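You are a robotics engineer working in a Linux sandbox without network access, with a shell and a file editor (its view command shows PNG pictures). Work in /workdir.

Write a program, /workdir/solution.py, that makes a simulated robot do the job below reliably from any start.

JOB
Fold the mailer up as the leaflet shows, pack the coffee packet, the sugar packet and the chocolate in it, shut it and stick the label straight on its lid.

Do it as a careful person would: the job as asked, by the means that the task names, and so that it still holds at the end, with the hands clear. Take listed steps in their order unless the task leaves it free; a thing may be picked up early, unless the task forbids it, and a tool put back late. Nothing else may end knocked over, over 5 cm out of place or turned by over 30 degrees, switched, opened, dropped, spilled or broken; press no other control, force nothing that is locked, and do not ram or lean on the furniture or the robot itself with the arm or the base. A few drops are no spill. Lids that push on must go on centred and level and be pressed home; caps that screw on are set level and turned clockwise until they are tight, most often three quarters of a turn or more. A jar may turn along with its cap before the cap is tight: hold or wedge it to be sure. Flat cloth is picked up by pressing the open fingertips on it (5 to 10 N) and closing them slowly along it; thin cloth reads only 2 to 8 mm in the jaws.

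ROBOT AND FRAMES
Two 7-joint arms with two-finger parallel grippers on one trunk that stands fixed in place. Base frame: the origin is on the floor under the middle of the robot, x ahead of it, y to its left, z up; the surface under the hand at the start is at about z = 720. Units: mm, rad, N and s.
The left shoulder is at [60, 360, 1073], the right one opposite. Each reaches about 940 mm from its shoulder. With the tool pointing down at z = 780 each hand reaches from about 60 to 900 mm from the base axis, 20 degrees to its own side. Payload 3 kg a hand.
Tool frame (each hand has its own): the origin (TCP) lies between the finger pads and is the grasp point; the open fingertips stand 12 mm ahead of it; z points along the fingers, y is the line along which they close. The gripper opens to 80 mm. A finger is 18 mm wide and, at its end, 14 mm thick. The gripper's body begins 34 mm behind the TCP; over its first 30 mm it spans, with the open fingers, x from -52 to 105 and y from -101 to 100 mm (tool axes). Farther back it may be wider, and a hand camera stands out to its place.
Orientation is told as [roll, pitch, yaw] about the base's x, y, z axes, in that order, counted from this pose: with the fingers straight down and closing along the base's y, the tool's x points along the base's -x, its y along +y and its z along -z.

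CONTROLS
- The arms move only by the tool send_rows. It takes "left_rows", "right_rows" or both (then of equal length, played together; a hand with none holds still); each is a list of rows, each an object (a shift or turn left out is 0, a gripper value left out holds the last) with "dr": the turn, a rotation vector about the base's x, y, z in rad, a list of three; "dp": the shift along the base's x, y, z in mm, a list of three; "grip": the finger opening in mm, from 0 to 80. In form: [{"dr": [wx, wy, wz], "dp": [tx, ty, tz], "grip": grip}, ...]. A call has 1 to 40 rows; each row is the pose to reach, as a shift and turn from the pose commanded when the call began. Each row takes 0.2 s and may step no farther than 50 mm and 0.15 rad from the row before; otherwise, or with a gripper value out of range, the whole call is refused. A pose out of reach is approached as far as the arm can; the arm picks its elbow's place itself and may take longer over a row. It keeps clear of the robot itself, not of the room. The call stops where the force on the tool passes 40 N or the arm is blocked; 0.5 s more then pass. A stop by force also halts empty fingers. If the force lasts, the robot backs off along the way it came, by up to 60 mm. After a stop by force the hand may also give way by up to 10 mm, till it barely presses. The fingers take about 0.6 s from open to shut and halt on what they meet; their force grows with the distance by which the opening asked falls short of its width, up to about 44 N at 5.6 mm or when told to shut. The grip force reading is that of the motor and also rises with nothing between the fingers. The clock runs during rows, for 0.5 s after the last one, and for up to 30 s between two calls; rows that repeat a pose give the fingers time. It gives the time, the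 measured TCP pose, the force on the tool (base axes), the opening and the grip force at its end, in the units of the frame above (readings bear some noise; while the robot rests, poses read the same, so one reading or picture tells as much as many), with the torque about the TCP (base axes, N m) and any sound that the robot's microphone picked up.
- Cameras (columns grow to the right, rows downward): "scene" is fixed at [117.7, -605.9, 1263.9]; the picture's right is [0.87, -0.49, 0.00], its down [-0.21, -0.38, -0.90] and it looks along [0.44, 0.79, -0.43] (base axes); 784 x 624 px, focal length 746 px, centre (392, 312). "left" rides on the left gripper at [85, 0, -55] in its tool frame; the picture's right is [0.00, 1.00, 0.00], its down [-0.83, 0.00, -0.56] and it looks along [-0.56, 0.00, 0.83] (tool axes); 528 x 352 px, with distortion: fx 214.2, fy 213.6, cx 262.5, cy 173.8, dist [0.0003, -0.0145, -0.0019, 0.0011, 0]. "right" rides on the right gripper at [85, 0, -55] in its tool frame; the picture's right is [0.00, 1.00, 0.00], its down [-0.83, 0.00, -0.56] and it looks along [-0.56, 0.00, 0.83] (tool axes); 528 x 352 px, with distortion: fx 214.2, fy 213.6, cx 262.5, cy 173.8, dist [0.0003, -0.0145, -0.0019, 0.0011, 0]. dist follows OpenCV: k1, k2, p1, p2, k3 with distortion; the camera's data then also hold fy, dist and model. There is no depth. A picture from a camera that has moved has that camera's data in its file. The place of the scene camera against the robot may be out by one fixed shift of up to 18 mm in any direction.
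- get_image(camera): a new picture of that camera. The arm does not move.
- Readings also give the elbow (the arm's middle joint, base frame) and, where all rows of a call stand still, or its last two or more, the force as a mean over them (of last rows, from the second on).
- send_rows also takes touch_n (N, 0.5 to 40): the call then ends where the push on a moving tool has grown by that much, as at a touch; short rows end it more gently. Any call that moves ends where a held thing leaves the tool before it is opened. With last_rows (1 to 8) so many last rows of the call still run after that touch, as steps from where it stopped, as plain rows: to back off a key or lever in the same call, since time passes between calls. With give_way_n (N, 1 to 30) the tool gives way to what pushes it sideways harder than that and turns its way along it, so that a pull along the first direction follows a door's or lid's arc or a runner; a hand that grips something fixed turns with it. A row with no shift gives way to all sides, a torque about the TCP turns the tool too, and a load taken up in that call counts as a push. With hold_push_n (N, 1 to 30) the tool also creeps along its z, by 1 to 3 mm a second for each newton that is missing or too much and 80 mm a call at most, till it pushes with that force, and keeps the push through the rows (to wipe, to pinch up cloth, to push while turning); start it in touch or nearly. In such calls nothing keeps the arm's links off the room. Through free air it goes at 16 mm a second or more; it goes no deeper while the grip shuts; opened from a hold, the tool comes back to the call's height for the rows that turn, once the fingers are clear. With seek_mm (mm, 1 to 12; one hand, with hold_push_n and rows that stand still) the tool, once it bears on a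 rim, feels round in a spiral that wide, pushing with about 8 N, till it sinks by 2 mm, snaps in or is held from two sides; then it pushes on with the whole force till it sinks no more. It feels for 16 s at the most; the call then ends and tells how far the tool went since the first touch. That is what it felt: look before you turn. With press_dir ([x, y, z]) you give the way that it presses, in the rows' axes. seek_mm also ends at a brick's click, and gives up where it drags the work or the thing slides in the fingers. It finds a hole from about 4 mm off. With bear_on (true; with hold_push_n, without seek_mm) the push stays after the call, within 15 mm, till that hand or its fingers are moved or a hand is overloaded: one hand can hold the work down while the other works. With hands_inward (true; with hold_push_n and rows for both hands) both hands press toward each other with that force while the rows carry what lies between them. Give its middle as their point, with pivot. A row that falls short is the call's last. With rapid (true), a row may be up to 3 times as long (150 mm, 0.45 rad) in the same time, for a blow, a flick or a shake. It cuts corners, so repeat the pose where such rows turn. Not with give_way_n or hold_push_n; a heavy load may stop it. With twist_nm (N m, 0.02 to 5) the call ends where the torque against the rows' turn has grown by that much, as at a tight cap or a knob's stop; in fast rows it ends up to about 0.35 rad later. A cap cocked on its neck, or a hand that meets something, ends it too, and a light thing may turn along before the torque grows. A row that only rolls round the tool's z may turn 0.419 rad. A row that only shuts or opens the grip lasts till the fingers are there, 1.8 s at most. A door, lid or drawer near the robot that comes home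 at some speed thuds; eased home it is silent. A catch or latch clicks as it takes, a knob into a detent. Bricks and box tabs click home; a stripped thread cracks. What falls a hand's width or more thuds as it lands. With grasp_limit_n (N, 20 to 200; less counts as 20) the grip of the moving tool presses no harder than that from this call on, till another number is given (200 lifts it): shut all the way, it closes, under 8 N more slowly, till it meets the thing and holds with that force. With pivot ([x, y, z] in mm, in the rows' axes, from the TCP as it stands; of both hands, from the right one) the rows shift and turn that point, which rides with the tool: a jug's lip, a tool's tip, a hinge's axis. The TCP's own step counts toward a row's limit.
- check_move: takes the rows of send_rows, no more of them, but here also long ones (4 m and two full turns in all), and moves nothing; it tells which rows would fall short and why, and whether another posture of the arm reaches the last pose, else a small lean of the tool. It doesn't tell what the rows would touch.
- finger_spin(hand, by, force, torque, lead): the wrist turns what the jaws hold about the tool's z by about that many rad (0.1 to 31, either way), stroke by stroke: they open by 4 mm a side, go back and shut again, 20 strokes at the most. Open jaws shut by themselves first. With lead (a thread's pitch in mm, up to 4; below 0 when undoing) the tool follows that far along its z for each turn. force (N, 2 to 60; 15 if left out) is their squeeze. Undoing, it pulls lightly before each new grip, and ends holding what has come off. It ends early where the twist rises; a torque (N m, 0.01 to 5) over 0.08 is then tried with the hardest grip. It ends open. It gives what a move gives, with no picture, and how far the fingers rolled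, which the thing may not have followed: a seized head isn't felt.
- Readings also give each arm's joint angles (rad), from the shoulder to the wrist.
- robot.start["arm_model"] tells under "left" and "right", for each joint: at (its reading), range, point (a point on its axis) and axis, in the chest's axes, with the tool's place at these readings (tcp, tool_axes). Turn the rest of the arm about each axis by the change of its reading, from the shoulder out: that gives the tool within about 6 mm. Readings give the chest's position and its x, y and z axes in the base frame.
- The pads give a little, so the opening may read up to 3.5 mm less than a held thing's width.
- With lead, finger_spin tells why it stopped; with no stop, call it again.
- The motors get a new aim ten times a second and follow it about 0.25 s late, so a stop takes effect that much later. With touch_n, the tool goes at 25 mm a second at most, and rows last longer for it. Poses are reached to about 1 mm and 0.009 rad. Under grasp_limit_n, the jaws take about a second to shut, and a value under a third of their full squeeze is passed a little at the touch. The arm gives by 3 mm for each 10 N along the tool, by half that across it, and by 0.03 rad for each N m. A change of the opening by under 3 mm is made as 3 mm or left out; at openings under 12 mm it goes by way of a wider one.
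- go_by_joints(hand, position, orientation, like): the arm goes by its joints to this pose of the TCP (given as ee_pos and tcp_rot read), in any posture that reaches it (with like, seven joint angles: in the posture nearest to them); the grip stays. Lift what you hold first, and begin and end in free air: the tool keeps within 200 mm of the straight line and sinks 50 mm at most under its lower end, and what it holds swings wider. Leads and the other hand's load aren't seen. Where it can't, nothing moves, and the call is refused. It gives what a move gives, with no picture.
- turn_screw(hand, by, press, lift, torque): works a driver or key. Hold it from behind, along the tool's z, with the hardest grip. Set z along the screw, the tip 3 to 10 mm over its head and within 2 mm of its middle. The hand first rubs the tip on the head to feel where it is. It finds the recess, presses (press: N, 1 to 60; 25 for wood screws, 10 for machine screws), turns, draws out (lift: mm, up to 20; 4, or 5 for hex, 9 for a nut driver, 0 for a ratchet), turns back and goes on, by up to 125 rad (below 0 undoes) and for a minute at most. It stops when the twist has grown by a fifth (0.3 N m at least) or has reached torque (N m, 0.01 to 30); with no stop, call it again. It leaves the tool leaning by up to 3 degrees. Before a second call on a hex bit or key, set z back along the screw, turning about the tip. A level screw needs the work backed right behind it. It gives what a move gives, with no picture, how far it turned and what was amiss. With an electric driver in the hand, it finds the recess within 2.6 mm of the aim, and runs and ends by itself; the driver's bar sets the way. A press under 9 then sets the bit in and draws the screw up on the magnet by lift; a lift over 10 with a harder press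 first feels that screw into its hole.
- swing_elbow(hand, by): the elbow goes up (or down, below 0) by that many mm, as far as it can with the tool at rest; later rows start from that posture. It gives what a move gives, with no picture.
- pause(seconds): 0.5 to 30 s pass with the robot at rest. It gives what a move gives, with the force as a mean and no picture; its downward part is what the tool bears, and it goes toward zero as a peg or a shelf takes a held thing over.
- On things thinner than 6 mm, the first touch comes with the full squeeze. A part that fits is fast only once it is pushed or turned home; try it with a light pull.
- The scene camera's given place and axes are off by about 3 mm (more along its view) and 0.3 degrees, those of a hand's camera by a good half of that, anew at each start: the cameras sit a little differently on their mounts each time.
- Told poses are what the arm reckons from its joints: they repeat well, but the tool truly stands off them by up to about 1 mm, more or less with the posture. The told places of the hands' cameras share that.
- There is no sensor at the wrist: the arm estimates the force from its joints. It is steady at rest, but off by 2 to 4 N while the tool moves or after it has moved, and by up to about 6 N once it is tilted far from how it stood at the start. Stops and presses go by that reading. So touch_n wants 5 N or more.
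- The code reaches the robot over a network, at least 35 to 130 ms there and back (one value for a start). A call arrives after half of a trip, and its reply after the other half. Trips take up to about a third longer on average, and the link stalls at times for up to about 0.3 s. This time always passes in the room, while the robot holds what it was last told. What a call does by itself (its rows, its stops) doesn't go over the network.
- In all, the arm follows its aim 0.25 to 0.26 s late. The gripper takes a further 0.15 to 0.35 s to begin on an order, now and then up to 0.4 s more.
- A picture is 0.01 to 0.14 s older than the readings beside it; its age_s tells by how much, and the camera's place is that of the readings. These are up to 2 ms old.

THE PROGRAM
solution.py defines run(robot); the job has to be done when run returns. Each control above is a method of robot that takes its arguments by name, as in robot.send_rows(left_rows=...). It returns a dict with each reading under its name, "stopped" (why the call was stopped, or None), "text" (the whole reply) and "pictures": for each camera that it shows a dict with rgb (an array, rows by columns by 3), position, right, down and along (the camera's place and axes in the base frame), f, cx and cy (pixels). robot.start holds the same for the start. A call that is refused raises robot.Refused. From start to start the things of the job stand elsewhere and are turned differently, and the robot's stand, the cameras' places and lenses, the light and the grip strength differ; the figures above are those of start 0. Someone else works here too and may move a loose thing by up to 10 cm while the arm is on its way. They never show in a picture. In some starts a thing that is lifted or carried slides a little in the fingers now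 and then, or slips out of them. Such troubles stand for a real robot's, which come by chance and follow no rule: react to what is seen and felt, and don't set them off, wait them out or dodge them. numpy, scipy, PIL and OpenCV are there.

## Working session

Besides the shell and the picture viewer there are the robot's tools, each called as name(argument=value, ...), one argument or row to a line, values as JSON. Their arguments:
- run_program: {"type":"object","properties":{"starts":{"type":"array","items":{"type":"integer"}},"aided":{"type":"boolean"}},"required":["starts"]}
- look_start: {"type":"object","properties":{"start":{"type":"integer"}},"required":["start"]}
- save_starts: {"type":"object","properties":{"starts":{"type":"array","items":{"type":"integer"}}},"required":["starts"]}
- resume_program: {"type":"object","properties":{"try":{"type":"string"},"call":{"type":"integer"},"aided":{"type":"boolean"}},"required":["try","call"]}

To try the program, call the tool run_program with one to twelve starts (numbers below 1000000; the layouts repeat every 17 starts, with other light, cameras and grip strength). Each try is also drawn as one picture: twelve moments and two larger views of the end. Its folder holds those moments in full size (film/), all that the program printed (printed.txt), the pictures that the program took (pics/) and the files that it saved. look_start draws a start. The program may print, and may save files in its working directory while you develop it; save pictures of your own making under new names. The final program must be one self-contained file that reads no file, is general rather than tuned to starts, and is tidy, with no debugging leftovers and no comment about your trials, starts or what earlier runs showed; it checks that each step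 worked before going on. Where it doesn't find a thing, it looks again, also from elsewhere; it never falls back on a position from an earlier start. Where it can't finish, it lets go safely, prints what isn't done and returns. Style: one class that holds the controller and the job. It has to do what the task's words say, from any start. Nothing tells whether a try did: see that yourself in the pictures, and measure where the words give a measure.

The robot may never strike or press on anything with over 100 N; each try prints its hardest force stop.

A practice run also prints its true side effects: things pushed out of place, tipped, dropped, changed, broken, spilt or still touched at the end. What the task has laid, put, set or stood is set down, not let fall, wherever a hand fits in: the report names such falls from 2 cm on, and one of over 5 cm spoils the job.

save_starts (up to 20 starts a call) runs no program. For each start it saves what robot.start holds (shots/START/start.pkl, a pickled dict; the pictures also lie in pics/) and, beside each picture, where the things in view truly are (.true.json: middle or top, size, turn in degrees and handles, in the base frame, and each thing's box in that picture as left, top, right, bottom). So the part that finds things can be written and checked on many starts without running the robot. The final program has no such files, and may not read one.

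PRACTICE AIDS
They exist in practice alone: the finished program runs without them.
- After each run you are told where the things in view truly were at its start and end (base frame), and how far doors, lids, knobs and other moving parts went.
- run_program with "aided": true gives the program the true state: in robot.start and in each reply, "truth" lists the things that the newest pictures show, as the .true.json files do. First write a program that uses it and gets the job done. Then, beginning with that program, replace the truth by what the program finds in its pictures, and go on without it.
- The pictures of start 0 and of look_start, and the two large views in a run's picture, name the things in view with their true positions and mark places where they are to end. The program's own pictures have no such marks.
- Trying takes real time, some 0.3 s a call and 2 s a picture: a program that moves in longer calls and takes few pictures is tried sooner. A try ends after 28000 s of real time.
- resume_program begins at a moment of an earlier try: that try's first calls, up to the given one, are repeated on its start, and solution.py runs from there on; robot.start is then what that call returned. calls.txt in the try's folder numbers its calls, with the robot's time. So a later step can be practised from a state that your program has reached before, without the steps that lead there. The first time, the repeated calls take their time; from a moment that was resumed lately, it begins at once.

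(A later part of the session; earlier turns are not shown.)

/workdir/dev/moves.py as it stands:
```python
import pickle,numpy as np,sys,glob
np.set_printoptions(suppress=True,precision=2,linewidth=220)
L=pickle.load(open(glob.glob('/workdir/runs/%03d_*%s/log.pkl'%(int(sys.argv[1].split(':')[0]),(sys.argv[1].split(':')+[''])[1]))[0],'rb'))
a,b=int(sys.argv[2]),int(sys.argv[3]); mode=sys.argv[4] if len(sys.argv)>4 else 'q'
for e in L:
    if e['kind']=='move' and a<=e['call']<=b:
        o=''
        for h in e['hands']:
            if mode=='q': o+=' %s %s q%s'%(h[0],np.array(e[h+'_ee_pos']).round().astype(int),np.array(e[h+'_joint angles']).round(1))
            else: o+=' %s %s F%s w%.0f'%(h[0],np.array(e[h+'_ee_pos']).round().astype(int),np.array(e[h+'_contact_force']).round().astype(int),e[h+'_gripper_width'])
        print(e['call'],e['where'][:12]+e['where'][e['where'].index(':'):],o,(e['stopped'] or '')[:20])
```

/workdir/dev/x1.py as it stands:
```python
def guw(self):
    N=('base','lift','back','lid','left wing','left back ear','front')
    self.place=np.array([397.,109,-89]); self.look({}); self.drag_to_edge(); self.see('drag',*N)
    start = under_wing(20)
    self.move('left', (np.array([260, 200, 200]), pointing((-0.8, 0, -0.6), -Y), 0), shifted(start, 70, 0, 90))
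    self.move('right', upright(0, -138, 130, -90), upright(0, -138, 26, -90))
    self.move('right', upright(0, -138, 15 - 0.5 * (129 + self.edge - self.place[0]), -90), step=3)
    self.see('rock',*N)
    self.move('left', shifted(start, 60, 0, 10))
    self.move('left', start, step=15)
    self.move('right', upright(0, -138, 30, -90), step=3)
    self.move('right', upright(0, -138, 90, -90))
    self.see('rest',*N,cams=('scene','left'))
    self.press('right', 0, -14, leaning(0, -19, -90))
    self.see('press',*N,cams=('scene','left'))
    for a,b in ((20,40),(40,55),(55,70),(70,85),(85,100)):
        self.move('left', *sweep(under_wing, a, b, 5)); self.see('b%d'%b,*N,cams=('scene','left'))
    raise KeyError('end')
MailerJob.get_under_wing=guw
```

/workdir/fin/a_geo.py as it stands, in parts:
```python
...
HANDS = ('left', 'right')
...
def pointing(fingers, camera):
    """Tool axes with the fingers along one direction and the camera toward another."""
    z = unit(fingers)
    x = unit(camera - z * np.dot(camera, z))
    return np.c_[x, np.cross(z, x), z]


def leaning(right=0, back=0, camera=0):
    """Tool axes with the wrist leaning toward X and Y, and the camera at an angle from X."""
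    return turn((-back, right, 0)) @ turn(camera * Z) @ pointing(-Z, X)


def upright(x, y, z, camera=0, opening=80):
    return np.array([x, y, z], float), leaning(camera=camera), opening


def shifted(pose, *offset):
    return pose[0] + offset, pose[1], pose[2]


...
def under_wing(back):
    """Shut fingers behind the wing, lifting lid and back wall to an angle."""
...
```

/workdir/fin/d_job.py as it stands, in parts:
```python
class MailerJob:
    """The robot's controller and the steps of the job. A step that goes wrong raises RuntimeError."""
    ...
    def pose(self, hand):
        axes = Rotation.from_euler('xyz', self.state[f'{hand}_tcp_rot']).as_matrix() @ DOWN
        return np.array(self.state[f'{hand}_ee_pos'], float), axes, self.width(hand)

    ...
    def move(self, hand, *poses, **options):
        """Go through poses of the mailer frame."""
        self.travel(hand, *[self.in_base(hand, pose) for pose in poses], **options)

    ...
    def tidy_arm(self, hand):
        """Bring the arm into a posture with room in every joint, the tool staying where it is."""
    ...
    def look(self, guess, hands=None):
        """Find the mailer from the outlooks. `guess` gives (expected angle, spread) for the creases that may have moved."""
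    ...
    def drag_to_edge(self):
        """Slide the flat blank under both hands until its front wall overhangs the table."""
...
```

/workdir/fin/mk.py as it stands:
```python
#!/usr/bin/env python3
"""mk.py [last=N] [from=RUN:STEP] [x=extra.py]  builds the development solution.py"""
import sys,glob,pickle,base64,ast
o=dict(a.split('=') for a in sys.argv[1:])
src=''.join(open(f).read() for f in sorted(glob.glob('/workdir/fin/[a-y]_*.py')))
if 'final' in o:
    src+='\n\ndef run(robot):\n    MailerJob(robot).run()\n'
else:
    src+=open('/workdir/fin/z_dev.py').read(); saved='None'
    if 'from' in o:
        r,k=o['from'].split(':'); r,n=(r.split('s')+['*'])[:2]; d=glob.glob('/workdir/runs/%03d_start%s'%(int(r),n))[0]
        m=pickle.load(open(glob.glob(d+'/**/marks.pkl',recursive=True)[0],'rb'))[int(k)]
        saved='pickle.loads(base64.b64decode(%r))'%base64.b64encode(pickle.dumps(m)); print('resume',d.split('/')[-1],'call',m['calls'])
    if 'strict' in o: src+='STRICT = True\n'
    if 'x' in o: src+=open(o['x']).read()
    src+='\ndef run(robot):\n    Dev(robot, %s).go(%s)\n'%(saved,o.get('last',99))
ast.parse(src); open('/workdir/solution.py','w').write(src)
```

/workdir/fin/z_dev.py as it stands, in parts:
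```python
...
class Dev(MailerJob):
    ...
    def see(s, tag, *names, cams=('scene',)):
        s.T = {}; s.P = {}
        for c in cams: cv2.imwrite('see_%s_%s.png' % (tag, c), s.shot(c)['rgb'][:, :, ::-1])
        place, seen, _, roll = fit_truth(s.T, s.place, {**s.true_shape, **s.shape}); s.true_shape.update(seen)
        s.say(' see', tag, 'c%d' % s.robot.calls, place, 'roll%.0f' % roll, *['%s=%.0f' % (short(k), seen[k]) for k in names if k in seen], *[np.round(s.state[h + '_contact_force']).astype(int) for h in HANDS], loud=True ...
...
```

```bash
cd /workdir/dev; export OMP_NUM_THREADS=1 OPENBLAS_NUM_THREADS=1; python moves.py 91 0 300 f | head -60; ls ../runs/091_start0; cat ../runs/091_start0/dev.txt; for s in 0 1 5 6 2; do echo == $s; head -22 ../runs/089_start$s/dev.txt; done
```

```text
21 guw:1554:1554  l [565 321 885] F[3 4 0] w0 
22 guw:1555:1555  r [213 106 745] F[-1 -2 -2] w79 
23 guw:1556:1556  r [245 107 718] F[-1 -1  0] w79 
25 guw:1558:1558  l [599 312 804] F[ 3  2 -1] w0 
26 guw:1559:1559  l [599 251 795] F[5 2 0] w0 
27 guw:1560:1560  r [245 108 750] F[ 0 -1 -2] w79 
28 guw:1561:1561  r [246 108 811] F[-1 -2 -1] w79 
31 guw:1563:1563  r [369 110 810] F[-2 -2 -3] w79 
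35 guw:1563:1563  r [369 109 746] F[ 0 -1 -2] w79 
36 guw:1563:1563  r [370 110 738] F[-1 -2  0] w79 stopped in row 6 (ri
37 guw:1563:1563  r [370 110 737] F[ 0 -4  7] w79 
40 guw:1566:1566  l [568 247 839] F[ 4  3 -1] w0 
43 guw:1566:1566  l [542 240 863] F[ 6  0 -1] w0 
46 guw:1566:1566  l [509 229 875] F[5 1 0] w0 
49 guw:1566:1566  l [471 223 875] F[4 1 0] w0 
52 guw:1566:1566  l [431 222 867] F[ 4  1 -1] w0 
calls.txt
dev.txt
film
film.png
log.pkl
marks.pkl
pics
printed.txt
see_b100_left.png
see_b100_scene.png
see_b40_left.png
see_b40_scene.png
see_b55_left.png
see_b55_scene.png
see_b70_left.png
see_b70_scene.png
see_b85_left.png
see_b85_scene.png
see_drag_scene.png
see_press_left.png
see_press_scene.png
see_rest_left.png
see_rest_scene.png
see_rock_scene.png
solution.py
#1 c16
 guw c19 [383 109 -89] e[ 0.5  1.4 -0.2] q0.95 
 see drag c20 [382.9 107.9 -89.1] roll0 base=-0 lift=1 back=0 LBE=0 front=0 [2 0 0] [ 0 -2 -1]
 see rock c24 [396.6 107.9 -89.3] roll-0 base=0 lift=1 back=-0 lid=-0 LW=0 LBE=0 front=-1 [ 4  2 -1] [-1 -1  0]
 see rest c30 [397.1 107.9 -89.4] roll-0 base=0 lift=1 back=0 lid=0 LW=0 LBE=0 front=-1 [5 2 0] [-1 -2 -1]
 see press c39 [397.  108.  -89.4] roll0 base=0 lift=0 back=-0 lid=0 LW=0 LBE=0 front=0 [ 5  2 -2] [ 0 -4  7]
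 see b40 c42 [397.  108.  -89.4] roll0 base=0 lift=-0 back=-0 lid=0 LW=0 LBE=0 front=0 [ 4  3 -1] [ 0 -4  7]
 see b55 c45 [397.  108.  -89.4] roll0 base=0 lift=-0 back=-0 lid=0 LW=0 LBE=0 front=0 [ 6  0 -1] [ 1 -3  6]
 see b70 c48 [397.  108.  -89.4] roll0 base=0 lift=-0 back=-0 lid=0 LW=0 LBE=0 front=0 [5 1 0] [ 0 -4  8]
 see b85 c51 [397.  108.  -89.4] roll0 base=0 lift=0 back=-0 LBE=0 front=0 [4 1 0] [ 0 -4  7]
 see b100 c54 [397.  108.  -89.4] roll0 base=0 lift=0 back=-0 LBE=0 front=0 [ 4  1 -1] [ 1 -3  6]
FAIL #1 'end' [('attempt', 1512), ('attempt', 836), ('loud_step', 1501), ('raise_back_wall', 1055), ('guw', 1567)]
== 0
#0 c0
 find coffee packet [477.8 486.7 748. ] e[ 1.8  2.7  0.  -0.3]
 find sugar packet [566.5 489.2 746. ] e[ 2.5  2.2  0.  -0.3]
 find chocolate [660.3 494.3 737. ] e[ 8.3  4.3 -7.5 -0.2]
 find label [ 600.  -202.4  795. ] e[ 0.  -0.4  0.  -0.4]
 survey c13 [460 112 -54] e[ 1.   2.7 -0.1] q0.96 
 survey c16 [459 111 -54] e[-0.   1.9 -0.1] q0.96 
 edge 290.5 end -436.36995327751174 mount [-0.6 -0.4  0.8 -0.  -0.1 -0. ] [ 0.1 -0.3 -1.   0.   0.1  0. ]
#1 c16
 drag_to_edge c42 [391 107 -86] e[ 0.5  1.5 -0.2] q0.95 
 drag_to_edge c66 [383 109 -89] e[ 0.5  1.5 -0.2] q0.95 
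 get_under_wing c91 [370 104 -92] e[ 0.2  0.5 -0.2] q0.88 back=29 LW=22(42)
  TROUBLE c91 the fingers missed the lid [('raise_back_wall', 1055), ('get_under_wing', 1050)]
 back_wall_stan c98 [370 105 -92] e[ 0.2  1.3 -0.2] q0.93 back=28
  CHECK c98 back_wall_stands ()
 drag_to_edge c123 [380 111 -90] e[-0.   1.2 -0.1] q0.91 
 get_under_wing c150 [379 104 -92] e[ 0.3  0.6 -0.1] q0.80 back=30 LW=23(56)
 raise_back_wal c174 [379 104 -92] e[0.3 1.7 0.3] q0.00 back=30(28) lid=-3(0) LW=23(53)
  TROUBLE c174 the mailer is not to be seen [('raise_back_wall', 1064), ('look', 1475), ('look', 870)]
 back_wall_stan c181 [379 103 -93] e[ 0.1  1.2 -0.1] q0.92 back=27
  CHECK c181 back_wall_stands ()
 drag_to_edge c206 [382 101 -91] e[ 0.1  1.2 -0.1] q0.91 
== 1
#0 c0
 find coffee packet [776.3 346.2 740. ] e[ 5.3 -0.8 -8.   0.4]
 find sugar packet [684.4 363.2 746. ] e[-0.6  0.2  0.  -0.5]
 find chocolate [601.5 380.1 737. ] e[ 2.5  0.1 -7.5  0.1]
 find label [ 669.5 -373.5  795. ] e[ 0.5 -0.5  0.   0.3]
 survey c14 [503 -47 -85] e[0.8 1.3 0.2] q0.95 
 survey c17 [501 -48 -85] e[-0.8  0.2 -0. ] q0.95 
 edge 339.5 end -587.4910034671266 mount [-0.5 -0.2  2.4 -0.1 -0.   0.1] [ 1.6 -1.1  1.4  0.   0.1  0. ]
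#1 c17
 drag_to_edge c46 [434 -50 -90] e[-0.8  0.3 -0. ] q0.95 
 get_under_wing c72 [421 -55 -93] e[-1.5 -1.1  0. ] q0.86 back=26 LW=27(48)
  TROUBLE c72 the fingers missed the lid [('raise_back_wall', 1055), ('get_under_wing', 1050)]
 back_wall_stan c80 [421 -55 -93] e[-1.3 -0.4 -0.1] q0.93 back=24
  CHECK c80 back_wall_stands ()
  TROUBLE c95 stopped in row 2 (right hand): the force on the tool passed its limit at 40 N (the readings are from after the [('raise_back_wall', 1055), ('get_under_wing', 1034), ('drag_to_edge', 965)]
 back_wall_stan c111 [424 -55 -92] e[-1.3 -0.2 -0.1] q0.93 back=24
  CHECK c111 back_wall_stands ()
 drag_to_edge c140 [431 -51 -90] e[-1.1 -0.9  0. ] q0.93 
 get_under_wing c166 [427 -60 -93] e[-1.4 -1.2 -0.1] q0.86 back=29 LW=23(52)
  TROUBLE c166 the fingers missed the lid [('raise_back_wall', 1055), ('get_under_wing', 1050)]
 back_wall_stan c174 [427 -59 -93] e[-1.1 -0.2 -0. ] q0.89 back=28 LW=37(52)
  CHECK c174 back_wall_stands ()
== 5
#0 c0
 find coffee packet [570.3 334.4 748. ] e[-1.7 -2.6  0.   0.1]
 find sugar packet [658.2 315.4 746. ] e[ 0.2 -3.6  0.  -0.2]
 find chocolate [745.7 297.6 745. ] e[ 1.7 -3.4  0.5 -0.2]
 find label [ 667.8 -432.1  795. ] e[-1.2 -1.1  0.  -0.4]
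 survey c14 [503 -67 -59] e[0.7 1.2 0.3] q0.94 
 survey c17 [502 -67 -59] e[-0.3  0.7  0.1] q0.95 
 edge 339.5 end -638.1283964865613 mount [ 1.1 -0.7  3.8 -0.   0.  -0. ] [ 1.6 -0.3 -0.2 -0.   0.1  0.1]
#1 c17
 drag_to_edge c42 [443 -73 -86] e[-0.5  0.7 -0. ] q0.95 
 drag_to_edge c71 [434 -71 -89] e[-0.5  0.8  0. ] q0.95 
 get_under_wing c100 [423 -76 -92] e[-0.2  0.5  0.1] q0.66 back=2(15) LW=27(38)
  TROUBLE c100 the fingers missed the lid [('raise_back_wall', 1055), ('get_under_wing', 1050)]
 back_wall_stan c107 [422 -77 -92] e[-0.8 -0.1  0.1] q0.66 back=3(15)
  CHECK c107 back_wall_stands ()
 drag_to_edge c132 [429 -79 -91] e[-1.2  0.1 -0. ] q0.57 
 get_under_wing c158 [425 -89 -94] e[-0.7 -0.1 -0. ] q0.84 back=30 LW=20(50)
 raise_back_wal c176 [424 -88 -94] e[-1.6  0.8  0.3] q0.58 back=134(25) lid=5(-0) LW=11(50) LBE=-7(1)
 raise_back_wal c184 [423 -88 -94] e[-1.7  1.   0.3] q0.58 back=136(25) lid=2(-0) LW=15(50) LBE=-7(1)
 back_wall_stan c203 [425 -88 -94] e[-0.6  0.2  0. ] q0.86 back=26
  CHECK c203 back_wall_stands ()
 drag_to_edge c228 [431 -90 -90] e[-0.7  0.3  0.1] q0.88 
== 6
#0 c0
 find coffee packet [446.2 307.9 748. ] e[-1.8 -2.1  0.  -0. ]
 find sugar packet [535.3 312.4 746. ] e[-0.7 -2.6  0.  -0.2]
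 find chocolate [628.4 315.4 737. ] e[ 4.4 -3.6 -7.5  0. ]
 find label [ 582.  -387.2  795. ] e[ 1.  -0.2  0.  -0.3]
 survey c12 [404 -44 -94] e[-0.9  2.6  0.3] q0.93 
 survey c15 [405 -45 -94] e[-0.2  1.1 -0.1] q0.95 
 edge 237.5 end -637.1850574004807 mount [ 1.7 -0.5  1.6 -0.1  0.1  0.1] [ 0.8 -2.4  1.1  0.1  0.1  0.1]
#1 c15
 drag_to_edge c41 [333 -40 -90] e[-0.1  1.2  0. ] q0.95 
 get_under_wing c68 [306 -47 -90] e[ 0.8  0.1 -0.1] q0.62 back=27(23) lid=6(38)
  TROUBLE c68 the fingers missed the lid [('raise_back_wall', 1055), ('get_under_wing', 1050)]
 back_wall_stan c75 [305 -47 -90] e[ 0.5  0.8 -0.1] q0.69 back=27(23) lid=18(38) LW=18(9)
  CHECK c75 back_wall_stands ()
 drag_to_edge c100 [328 -41 -90] e[-0.2  0.8 -0.1] q0.72 
 get_under_wing c123 [324 -42 -89] e[-0.1  0.4  0. ] q0.67 back=31(26) lid=17(43) LW=14(9)
   SHORT right  row 1 (row 1: joint 4 at its end (1 is at the shoulder); short by 32.0 mm and 0.0 rad) raise_back_wall:1060
  TROUBLE c125 a pose is out of reach [('raise_back_wall', 1060)]
 back_wall_stan c135 [323 -42 -89] e[-0.1  1.3 -0.1] q0.71 back=29(26) lid=25(44) LW=25(9)
  CHECK c135 back_wall_stands ()
 drag_to_edge c164 [329 -41 -90] e[ 0.2  1.1 -0.1] q0.72 
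 get_under_wing c187 [327 -41 -89] e[-0.   0.6 -0. ] q0.64 back=31(26) lid=14(44)
== 2
#0 c0
 find coffee packet [599.3 442.5 748. ] e[ 0.3 -0.5  0.  -0.4]
 find sugar packet [688.  457.1 746. ] e[ 2.   0.1  0.  -0.7]
 find chocolate [775.1 471.6 745. ] e[ 2.1 -0.4  0.5 -0.8]
 find label [ 658.3 -245.8  795. ] e[-0.7 -4.8  0.   0.3]
 survey c14 [493 108 -69] e[2.7 0.4 0.2] q0.95 
 survey c17 [490 108 -69] e[ 0.3  0.5 -0.1] q0.95 
 edge 342.5 end -489.791331621622 mount [-0.5  0.   1.2 -0.  -0.1  0.1] [ 1.9  0.   0.6 -0.   0.2  0.1]
#1 c17
 drag_to_edge c46 [444  88 -87] e[ 0.1  0.4 -0.1] q0.95 
 drag_to_edge c73 [437  89 -89] e[ 0.1  0.2 -0. ] q0.95 
FAIL #1 80.1 is not a number from 0 to 80 [('attempt', 1507), ('attempt', 836), ('loud_step', 1496), ('raise_back_wall', 1055), ('get_under_wing', 1047), ('g', 1453), ('call', 68), ('_answer', 54)]
```

```bash
cd /workdir/dev; export OMP_NUM_THREADS=1 OPENBLAS_NUM_THREADS=1; python moves.py 89:t0 66 92 f; echo; python moves.py 89:t7 40 130 f | head -70; grep -n "get_under\|#1\|#2" ../runs/089_start{3,4,7,9,10,12}/dev.txt | head -40
```

```text
67 get_under_wi:1036  l [599 321 885] F[4 2 0] w0 
68 get_under_wi:1037  r [246 108 747] F[ 0 -1 -1] w79 
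69 get_under_wi:1038  r [245 109 717] F[ 0 -2  3] w79 
70 get_under_wi:1039  l [599 311 805] F[ 4  3 -1] w0 
71 get_under_wi:1040  l [600 253 795] F[ 4  4 -1] w0 
72 get_under_wi:1041  r [246 107 749] F[-1 -3 -1] w79 
73 get_under_wi:1042  r [245 107 810] F[ 0 -2 -1] w79 
74 get_under_wi:1043  r [371 110 810] F[-2 -2 -2] w79 
78 get_under_wi:1043  r [370 110 747] F[-2 -4  3] w79 
79 get_under_wi:1043  r [370 110 739] F[-2 -2  2] w79 stopped in row 8 (ri
80 get_under_wi:1043  r [370 110 738] F[-1 -5  8] w79 
81 get_under_wi:1043  r [370 110 737] F[-1 -6 10] w79 
82 get_under_wi:1044  l [431 223 868] F[5 3 0] w0 
84 get_under_wi:1045  l [431 223 867] F[5 3 1] w0 r [370 110 737] F[-1 -6 10] w79 
85 get_under_wi:1046  l [559 245 848] F[3 3 0] w0 
86 get_under_wi:1047  r [370 110 737] F[-1 -6 10] w79 
87 get_under_wi:1047  r [370 109 798] F[ 0 -2  0] w79 
88 get_under_wi:1047  r [ 420 -106 1010] F[ 0 -2  0] w79 
92 back_off:827:827  l [559 245 848] F[ 4  2 -2] w25 

../runs/089_start3/dev.txt:9:#1 c16
../runs/089_start3/dev.txt:11: get_under_wing c67 [419  28 -92] e[-2.1  0.6  0.2] q0.86 back=47 LW=12(8)
../runs/089_start3/dev.txt:15:#2 c113
../runs/089_start4/dev.txt:9:#1 c16
../runs/089_start4/dev.txt:11: get_under_wing c66 [317 -58 -91] e[-1.2 -0.5 -0.2] q0.88 back=46
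../runs/089_start4/dev.txt:16:FAIL #1 the mailer is not to be seen [('attempt', 1507), ('attempt', 843), ('loud_check', 1502), ('back_wall_stands', 1082), ('look', 1475), ('look', 870)]
../runs/089_start9/dev.txt:9:#1 c16
../runs/089_start9/dev.txt:11:  TROUBLE c57 stopped in row 6 (right hand): the force on the tool passed its limit at 40 N (the readings are from after the [('raise_back_wall', 1055), ('get_under_wing', 1044)]
../runs/089_start9/dev.txt:15:FAIL #1 80.1 is not a number from 0 to 80 [('attempt', 1507), ('attempt', 836), ('loud_step', 1496), ('raise_back_wall', 1055), ('get_under_wing', 1047), ('g', 1453), ('call', 68), ('_answer', 54)]
../runs/089_start10/dev.txt:9:#1 c17
../runs/089_start10/dev.txt:11: get_under_wing c72 [421  27 -91] e[-0.5 -0.3  0. ] q0.87 back=48 LW=13(8)
../runs/089_start10/dev.txt:15:#2 c118
../runs/089_start10/dev.txt:70:#10 c489
../runs/089_start12/dev.txt:9:#1 c16
../runs/089_start12/dev.txt:11: get_under_wing c66 [367  96 -91] e[-2.1  0.4  0.1] q0.88 back=46(49) LW=13(8)
../runs/089_start12/dev.txt:15:#2 c103Traceback (most recent call last):
  File "/workdir/dev/moves.py", line 3, in <module>
    L=pickle.load(open(glob.glob('/workdir/runs/%03d_*%s/log.pkl'%(int(sys.argv[1].split(':')[0]),(sys.argv[1].split(':')+[''])[1]))[0],'rb'))
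                       ~~~~~~~~~~~~~~~~~~~~~~~~~~~~~~~~~~~~~~~~~~~~~~~~~~~~~~~~~~~~~~~~~~~~~~~~~~~~~~~~~~~~~~~~~~~~~~~~~~~~~~~~~~~~~^^^
IndexError: list index out of range
grep: ../runs/089_start7/dev.txt: No such file or directory
```

```bash
cd /workdir/fin; python - <<'E'
s=open('/workdir/dev/x1.py').read()
s=s.replace("    self.place=np.array([397.,109,-89]); self.look({})","    self.aim={h:self.pose(h) for h in HANDS}\n    self.place=np.array([397.,109,-89]); self.look({})")
s=s.replace("for a,b in ((20,40),(40,55),(55,70),(70,85),(85,100)):","for a,b in ((20,30),(30,40),(40,55),(55,70),(70,85),(85,100)):")
open('/workdir/dev/x1.py','w').write(s)
E
./mk.py strict=1 from=89s0:1 x=/workdir/dev/x1.py
```

```text
resume 089_start0 call 16
```

resume_program(
  try="089_start0",
  call=66,
  aided=true,
)

```text
start 0: the program ran to its end; ended at 154 s after 45 calls; force stops 0; side effects: parcel is still touched; parcel left dust is still touched; parcel flap is still touched; picture: runs/092_start0/film.png
truly, at the start (base frame, mm): mailer middle [459.0, 109.0, 721.0], turned -54.0 degrees; coffee packet middle [476.0, 484.0, 738.0], turned -85.0 degrees; mailer inside top [462.0, 111.0, 723.0], turned -54.0 degrees; sugar packet middle [564.0, 487.0, 737.0], turned -90.0 degrees; chocolate middle [652.0, 490.0, 736.0], turned -86.0 degrees; label middle [600.0, -202.0, 795.0], turned -71.0 degrees; mailer front wall middle [373.0, 48.0, 721.0], turned to 0.0 degrees (shut 90.0, open 0.0); mailer left back ear middle [464.0, 281.0, 721.0], turned to 0.0 degrees (shut 90.0, open 0.0); mailer left lid wing middle [557.0, 333.0, 721.0], turned to 0.0 degrees (shut 90.0, open 0.0); mailer right front ear middle [454.0, -62.0, 721.0], turned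 to -0.0 degrees (shut 90.0, open 0.0); order board middle [571.0, 487.0, 735.0], turned -88.0 degrees; mailer left inner wall middle [328.0, 291.0, 721.0], turned to 0.0 degrees (shut 90.0, open 0.0); mailer right outer wall middle [543.0, -9.0, 721.0], turned to 0.0 degrees (shut 90.0, open 0.0); mailer left wall top middle [351.0, 259.0, 721.0], turned to 0.0 degrees (shut 90.0, open 0.0); mailer left outer wall middle [374.0, 227.0, 721.0], turned to 0.0 degrees (shut 90.0, open 0.0); mailer left front ear middle [294.0, 159.0, 721.0], turned to -0.0 degrees (shut 90.0, open 0.0)
truly, at the end (base frame, mm): mailer middle [354.0, 99.0, 721.0], turned -88.0 degrees; mailer inside top [358.0, 99.0, 723.0], turned -88.0 degrees; sugar packet middle [564.0, 487.0, 737.0], turned -90.0 degrees; chocolate middle [652.0, 490.0, 736.0], turned -86.0 degrees; label middle [600.0, -202.0, 795.0], turned -71.0 degrees; mailer left lid wing middle [425.0, 223.0, 834.0], turned to 28.6 degrees (shut 90.0, open 0.0); mailer back wall middle [446.0, 102.0, 750.0], turned to 50.1 degrees (shut 90.0, open 0.0); mailer left back ear middle [441.0, 238.0, 749.0], turned to 0.0 degrees (shut 90.0, open 0.0); mailer front wall middle [248.0, 96.0, 721.0], turned to -1.1 degrees (shut 90.0, open 0.0); mailer lid middle [442.0, 102.0, 839.0], turned to 64.1 degrees (shut 90.0, open 0.0); mailer left outer wall middle [349.0, 244.0, 722.0], turned to 0.0 degrees (shut 90.0, open 0.0); mailer tuck flap middle [404.0, 101.0, 932.0], turned to -7.0 degrees (shut 90.0, open 0.0); mailer right outer wall middle [358.0, -46.0, 722.0], turned to 0.1 degrees (shut 90.0, open 0.0); mailer right back ear middle [449.0, -34.0, 749.0], turned to 0.0 degrees (shut 90.0, open 0.0); mailer left front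 ear middle [245.0, 232.0, 721.0], turned to -0.0 degrees (shut 90.0, open 0.0); mailer left wall top middle [348.0, 284.0, 722.0], turned to 0.1 degrees (shut 90.0, open 0.0)
truly, parts that move: mailer front wall turns from 90 (shut) to 0 (open) degrees: 0 at the start, -5.5 to 0 on the way, -1.1 at the end; mailer left back ear turns from 90 (shut) to 0 (open) degrees: 0 at the start, 0 to 0 on the way, 0 at the end; mailer left lid wing turns from 90 (shut) to 0 (open) degrees: 0 at the start, 0 to 28.6 on the way, 28.6 at the end; mailer right front ear turns from 90 (shut) to 0 (open) degrees: -0 at the start, -0 to 3 on the way, 3 at the end; mailer left inner wall turns from 90 (shut) to 0 (open) degrees: 0 at the start, 0 to 0 on the way, -0 at the end; mailer right outer wall turns from 90 (shut) to 0 (open) degrees: 0 at the start, 0 to 0.2 on the way, 0.1 at the end; mailer left wall top turns from 90 (shut) to 0 (open) degrees: 0 at the start, 0 to 0.2 on the way, 0.1 at the end; mailer left outer wall turns from 90 (shut) to 0 (open) degrees: 0 at the start, -0.1 to 0 on the way, 0 at the end
 see drag c20 [382.9 107.9 -89.1] roll0 base=-0 lift=1 back=0 LBE=0 front=0 [2 0 0] [ 0 -2 -1]
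 see rock c24 [368.2 107.  -89.3] roll-0 base=-21 lift=59 back=-1 lid=-0 LW=0 LBE=0 front=-5 [ 4  1 -2] [-1 -3  2]
 see rest c30 [371.3 107.9 -88.2] roll3 base=-15 lift=47 back=-0 lid=-0 LW=2 LBE=0 front=-1 [4 3 0] [-2 -2 -1]
 see press c40 [354.7  99.3 -88.9] roll-0 base=0 lift=0 back=15 lid=9 LW=20 LBE=0 front=-1 [ 4  3 -3] [-2 -4 13]
 see b30 c43 [354.6  99.2 -88.9] roll-0 base=0 lift=0 back=21 lid=12 LW=20 LBE=0 front=-1 [ 9  6 -1] [-2 -4 13]
 see b40 c46 [354.6  99.3 -88.8] roll-0 base=-0 lift=0 back=27 lid=16 LW=22 LBE=0 front=-1 [10  4  0] [-2 -4 13]
 see b55 c49 [354.6  99.3 -88.8] roll-0 base=-0 lift=0 back=29 lid=35 LW=18 LBE=0 front=-1 [8 5 1] [-2 -4 13]
 see b70 c52 [354.6  99.2 -88.9] roll-0 base=-0 lift=0 back=42 lid=34 LW=16 LBE=0 front=-1 [ 6  1 -2] [-2 -3 12]
 see b85 c55 [354.6  99.3 -88.8] roll-0 base=0 lift=0 back=49 lid=46 LW=17 LBE=0 front=-1 [7 1 2] [-1 -2 11]
 see b100 c58 [353.6  99.1 -88.2] roll-0 base=-0 lift=0 back=50 lid=64 LW=29 LBE=0 front=-1 [11  2  3] [-2 -6 13]
FAIL #1 'end' [('attempt', 1512), ('attempt', 836), ('loud_step', 1501), ('raise_back_wall', 1055), ('guw', 1568)]
```

```bash
cd /workdir/runs/092_start0; python - <<'E'
import cv2,numpy as np
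n=['drag_scene','rock_scene','rest_scene','press_scene','b40_scene','b70_scene']
ims=[cv2.resize(cv2.imread('see_%s.png'%k)[150:560,100:784],(684,410)) for k in n]
cv2.imwrite('/workdir/view/a.png',np.vstack([np.hstack(ims[i:i+2]) for i in (0,2,4)]))
E
cd /workdir/dev; python moves.py 92 17 60 f
```

```text
21 guw:1555:1555  l [599 321 886] F[3 4 0] w0 
22 guw:1556:1556  r [245 108 746] F[-1 -2 -1] w79 
23 guw:1557:1557  r [245 108 719] F[-1 -3  2] w79 
25 guw:1559:1559  l [599 312 804] F[ 3  4 -1] w0 
26 guw:1560:1560  l [599 252 796] F[5 2 0] w0 
27 guw:1561:1561  r [245 107 748] F[-1 -2 -3] w79 
28 guw:1562:1562  r [245 107 810] F[-2 -2 -1] w79 
31 guw:1564:1564  r [370 109 810] F[-1  0 -3] w79 
35 guw:1564:1564  r [370 109 748] F[ 0 -5  3] w79 
36 guw:1564:1564  r [370 109 739] F[-1 -1  4] w79 stopped in row 9 (ri
37 guw:1564:1564  r [370 110 737] F[-1 -2  6] w79 
38 guw:1564:1564  r [370 110 737] F[-2 -4 13] w79 
41 guw:1567:1567  l [586 250 820] F[ 9  6 -1] w0 
44 guw:1567:1567  l [569 247 841] F[10  4  0] w0 
47 guw:1567:1567  l [541 239 862] F[8 5 1] w0 
50 guw:1567:1567  l [508 228 873] F[ 6  1 -2] w0 
53 guw:1567:1567  l [471 224 875] F[7 1 2] w0 
56 guw:1567:1567  l [432 222 868] F[11  2  3] w0 
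```

View /workdir/view/a.png

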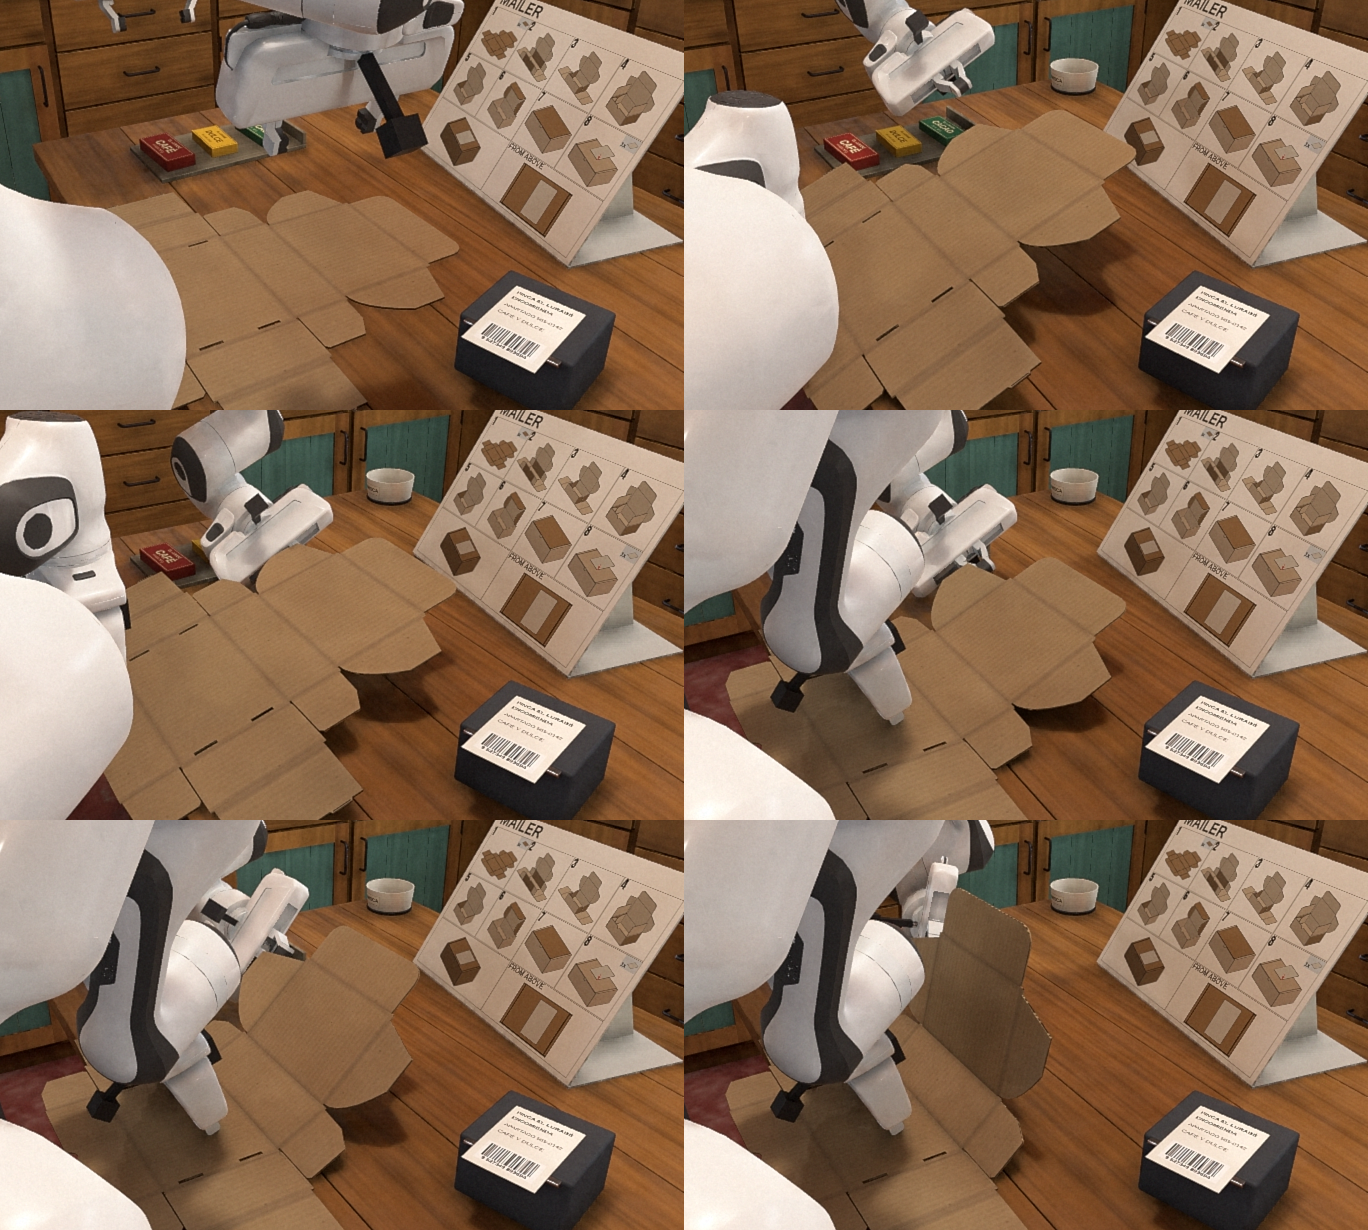

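```bash
cd /workdir/fin; cat > /workdir/dev/x1.py <<'E'
def guw(self):
    N=('base','lift','back','lid','left wing','front')
    self.aim={h:self.pose(h) for h in HANDS}
    self.place=np.array([397.,109,-89]); self.look({}); self.drag_to_edge(); self.see('drag',*N)
    start = under_wing(20)
    self.move('left', (np.array([260, 200, 200]), pointing((-0.8, 0, -0.6), -Y), 0), shifted(start, 70, 0, 90))
    self.move('right', upright(0, -138, 130, -90), upright(0, -138, 26, -90))
    self.move('right', upright(0, -138, 15 - 0.5 * (129 + self.edge - self.place[0]), -90), step=3)
    self.see('rock',*N,cams=('scene','left'))
    self.move('left', shifted(start, 60, 0, 10))
    self.move('left', start, step=15)
    self.move('right', upright(0, -138, 30, -90), step=3)
    self.move('right', upright(0, -138, 90, -90))
    self.see('rest',*N,cams=('scene','left'))
    pose = np.array([0, -14, 10.0]), leaning(0, -19, -90), 80
    self.move('right', shifted(pose, 0, 0, 80)); self.see('over',*N,cams=('scene','right'))
    self.tidy_arm('right'); self.see('tidy',*N)
    self.move('right', shifted(pose, 0, 0, 36)); self.see('z46',*N)
    for z in (26,20,14,8,4):
        self.move('right', shifted(pose, 0, 0, z), step=2); self.see('z%d'%(z+10),*N)
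    self.see('press',*N,cams=('scene','left','right'))
    raise KeyError('end')
MailerJob.get_under_wing=guw
E
./mk.py strict=1 from=89s0:1 x=/workdir/dev/x1.py
```

```text
resume 089_start0 call 16
```

resume_program(
  try="089_start0",
  call=66,
  aided=true,
)

```text
start 0: the program ran to its end; ended at 147 s after 40 calls; force stops 0; side effects: parcel is still touched; parcel left dust is still touched; picture: runs/093_start0/film.png
truly, at the start (base frame, mm): mailer middle [459.0, 109.0, 721.0], turned -54.0 degrees; coffee packet middle [476.0, 484.0, 738.0], turned -85.0 degrees; mailer inside top [462.0, 111.0, 723.0], turned -54.0 degrees; sugar packet middle [564.0, 487.0, 737.0], turned -90.0 degrees; chocolate middle [652.0, 490.0, 736.0], turned -86.0 degrees; label middle [600.0, -202.0, 795.0], turned -71.0 degrees; mailer front wall middle [373.0, 48.0, 721.0], turned to 0.0 degrees (shut 90.0, open 0.0); mailer left back ear middle [464.0, 281.0, 721.0], turned to 0.0 degrees (shut 90.0, open 0.0); mailer left lid wing middle [557.0, 333.0, 721.0], turned to 0.0 degrees (shut 90.0, open 0.0); mailer right front ear middle [454.0, -62.0, 721.0], turned to -0.0 degrees (shut 90.0, open 0.0); order board middle [571.0, 487.0, 735.0], turned -88.0 degrees; mailer left inner wall middle [328.0, 291.0, 721.0], turned to 0.0 degrees (shut 90.0, open 0.0); mailer right outer wall middle [543.0, -9.0, 721.0], turned to 0.0 degrees (shut 90.0, open 0.0); mailer left wall top middle [351.0, 259.0, 721.0], turned to 0.0 degrees (shut 90.0, open 0.0); mailer left outer wall middle [374.0, 227.0, 721.0], turned to 0.0 degrees (shut 90.0, open 0.0); mailer left front ear middle [294.0, 159.0, 721.0], turned to -0.0 degrees (shut 90.0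, open 0.0)
truly, at the end (base frame, mm): mailer middle [369.0, 103.0, 721.0], turned -91.0 degrees; mailer inside top [373.0, 103.0, 723.0], turned -91.0 degrees; sugar packet middle [564.0, 487.0, 737.0], turned -90.0 degrees; chocolate middle [652.0, 490.0, 736.0], turned -86.0 degrees; label middle [600.0, -202.0, 795.0], turned -71.0 degrees; mailer left lid wing middle [566.0, 225.0, 781.0], turned to 19.8 degrees (shut 90.0, open 0.0); mailer back wall middle [473.0, 103.0, 732.0], turned to 17.2 degrees (shut 90.0, open 0.0); mailer front wall middle [263.0, 104.0, 722.0], turned to 1.2 degrees (shut 90.0, open 0.0); mailer left outer wall middle [370.0, 248.0, 722.0], turned to 0.0 degrees (shut 90.0, open 0.0); mailer left back ear middle [473.0, 239.0, 732.0], turned to 0.0 degrees (shut 90.0, open 0.0); mailer right outer wall middle [367.0, -42.0, 722.0], turned to 0.1 degrees (shut 90.0, open 0.0); mailer lid middle [568.0, 102.0, 772.0], turned to 8.5 degrees (shut 90.0, open 0.0); mailer tuck flap middle [659.0, 101.0, 816.0], turned to -0.0 degrees (shut 90.0, open 0.0); mailer left front ear middle [266.0, 241.0, 722.0], turned to 0.0 degrees (shut 90.0, open 0.0); mailer right back ear middle [470.0, -34.0, 732.0], turned to 0.0 degrees (shut 90.0, open 0.0); mailer right front ear middle [263.0, -32.0, 723.0], turned to 1.3 degrees (shut 90.0, open 0.0)
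truly, parts that move: mailer front wall turns from 90 (shut) to 0 (open) degrees: 0 at the start, -5.4 to 1.2 on the way, 1.2 at the end; mailer left back ear turns from 90 (shut) to 0 (open) degrees: 0 at the start, 0 to 0 on the way, 0 at the end; mailer left lid wing turns from 90 (shut) to 0 (open) degrees: 0 at the start, 0 to 19.8 on the way, 19.8 at the end; mailer right front ear turns from 90 (shut) to 0 (open) degrees: -0 at the start, -0 to 3 on the way, 1.3 at the end; mailer left inner wall turns from 90 (shut) to 0 (open) degrees: 0 at the start, 0 to 0 on the way, -0 at the end; mailer right outer wall turns from 90 (shut) to 0 (open) degrees: 0 at the start, 0 to 0.1 on the way, 0.1 at the end; mailer left wall top turns from 90 (shut) to 0 (open) degrees: 0 at the start, 0 to 0.2 on the way, 0.2 at the end; mailer left outer wall turns from 90 (shut) to 0 (open) degrees: 0 at the start, 0 to 0 on the way, 0 at the end
 see drag c20 [382.9 107.9 -89.1] roll0 base=-0 lift=1 back=0 front=0 [2 0 0] [ 0 -2 -1]
 see rock c25 [368.8 107.3 -89.7] roll-0 base=-21 lift=58 back=-1 lid=-0 LW=0 front=-5 [ 3  2 -1] [-2 -3  1]
 see rest c31 [371.8 107.2 -88.8] roll3 base=-15 lift=47 back=-0 lid=-0 LW=2 front=-1 [ 3  4 -1] [-2 -1 -2]
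 see over c34 [371.1 107.  -88.9] roll3 base=-15 lift=46 back=-0 lid=-0 LW=2 front=-1 [4 2 0] [-2 -2 -2]
 see tidy c38 [368.3 105.3 -89.2] roll2 base=-15 lift=45 back=-0 lid=-0 LW=2 front=-1 [3 1 0] [-1 -2 -2]
 see z46 c40 [367.2 104.9 -89.3] roll2 base=-15 lift=44 back=-0 lid=-0 LW=2 front=-1 [ 5  2 -1] [ 0 -2 -2]
 see z36 c42 [367.2 103.5 -90.1] roll0 base=-13 lift=35 back=3 lid=2 LW=5 front=-1 [ 5  2 -1] [ 0 -3  2]
 see z30 c44 [367.2 103.  -90.5] roll0 base=-10 lift=25 back=7 lid=4 LW=8 front=-0 [ 5  3 -2] [ 0 -2  2]
 see z24 c46 [367.8 103.3 -90.4] roll0 base=-5 lift=14 back=12 lid=7 LW=12 front=0 [ 5  3 -2] [ 0 -4  4]
 see z18 c48 [368.5 103.4 -90.4] roll0 base=-2 lift=4 back=15 lid=8 LW=18 front=1 [ 5  3 -3] [-1 -4  7]
 see z14 c50 [368.7 103.4 -90.5] roll-0 base=-0 lift=0 back=17 lid=8 LW=20 front=1 [ 4  3 -2] [ 0 -6 13]
 see press c53 [368.7 103.4 -90.5] roll-0 base=-0 lift=0 back=17 lid=8 LW=20 front=1 [ 4  3 -2] [ 0 -6 13]
FAIL #1 'end' [('attempt', 1512), ('attempt', 836), ('loud_step', 1501), ('raise_back_wall', 1055), ('guw', 1571)]
```

```bash
cd /workdir/runs/093_start0; python - <<'E'
import cv2,numpy as np
n=['rock_left','rest_left','press_left','over_right','press_right','press_scene']
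ims=[cv2.resize(cv2.imread('see_%s.png'%k),(660,440)) for k in n]
cv2.imwrite('/workdir/view/a.png',np.vstack([np.hstack(ims[i:i+2]) for i in (0,2,4)]))
E
cd /workdir/dev; python moves.py 93 17 60 q
```

```text
21 guw:1555:1555  l [598 322 885] q[ 0.4  0.6 -0.7  2.1  1.6  1.7 -0. ] 
22 guw:1556:1556  r [245 107 746] q[-1.3 -0.7  2.6  2.3  0.9  0.4  0.6] 
23 guw:1557:1557  r [245 109 718] q[-1.2 -0.8  2.5  2.2  1.1  0.5  0.5] 
26 guw:1559:1559  l [600 311 805] q[ 0.4  0.8 -0.6  2.1  1.7  1.7 -0.1] 
27 guw:1560:1560  l [599 252 795] q[ 0.4  0.8 -0.6  2.1  1.8  1.6 -0.1] 
28 guw:1561:1561  r [246 107 749] q[-1.2 -0.7  2.5  2.3  1.   0.5  0.5] 
29 guw:1562:1562  r [246 107 810] q[-1.  -0.6  2.3  2.3  0.8  0.6  0.6] 
32 guw:1565:1565  r [370 109 810] q[-1.1 -0.8  2.2  2.2  0.8  0.4  0.6] 
39 guw:1567:1567  r [370 109 766] q[ 0.5  0.7  0.5  2.1 -1.3  0.6  2. ] 
41 guw:1569:1569  r [370 109 757] q[ 0.5  0.7  0.5  2.1 -1.3  0.6  2. ] 
43 guw:1569:1569  r [369 109 750] q[ 0.5  0.7  0.5  2.1 -1.3  0.6  2.1] 
45 guw:1569:1569  r [369 109 744] q[ 0.5  0.7  0.5  2.1 -1.4  0.6  2.1] 
47 guw:1569:1569  r [369 110 739] q[ 0.5  0.7  0.5  2.1 -1.4  0.6  2.1] 
49 guw:1569:1569  r [370 110 737] q[ 0.6  0.7  0.4  2.1 -1.3  0.5  2.1] 
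```

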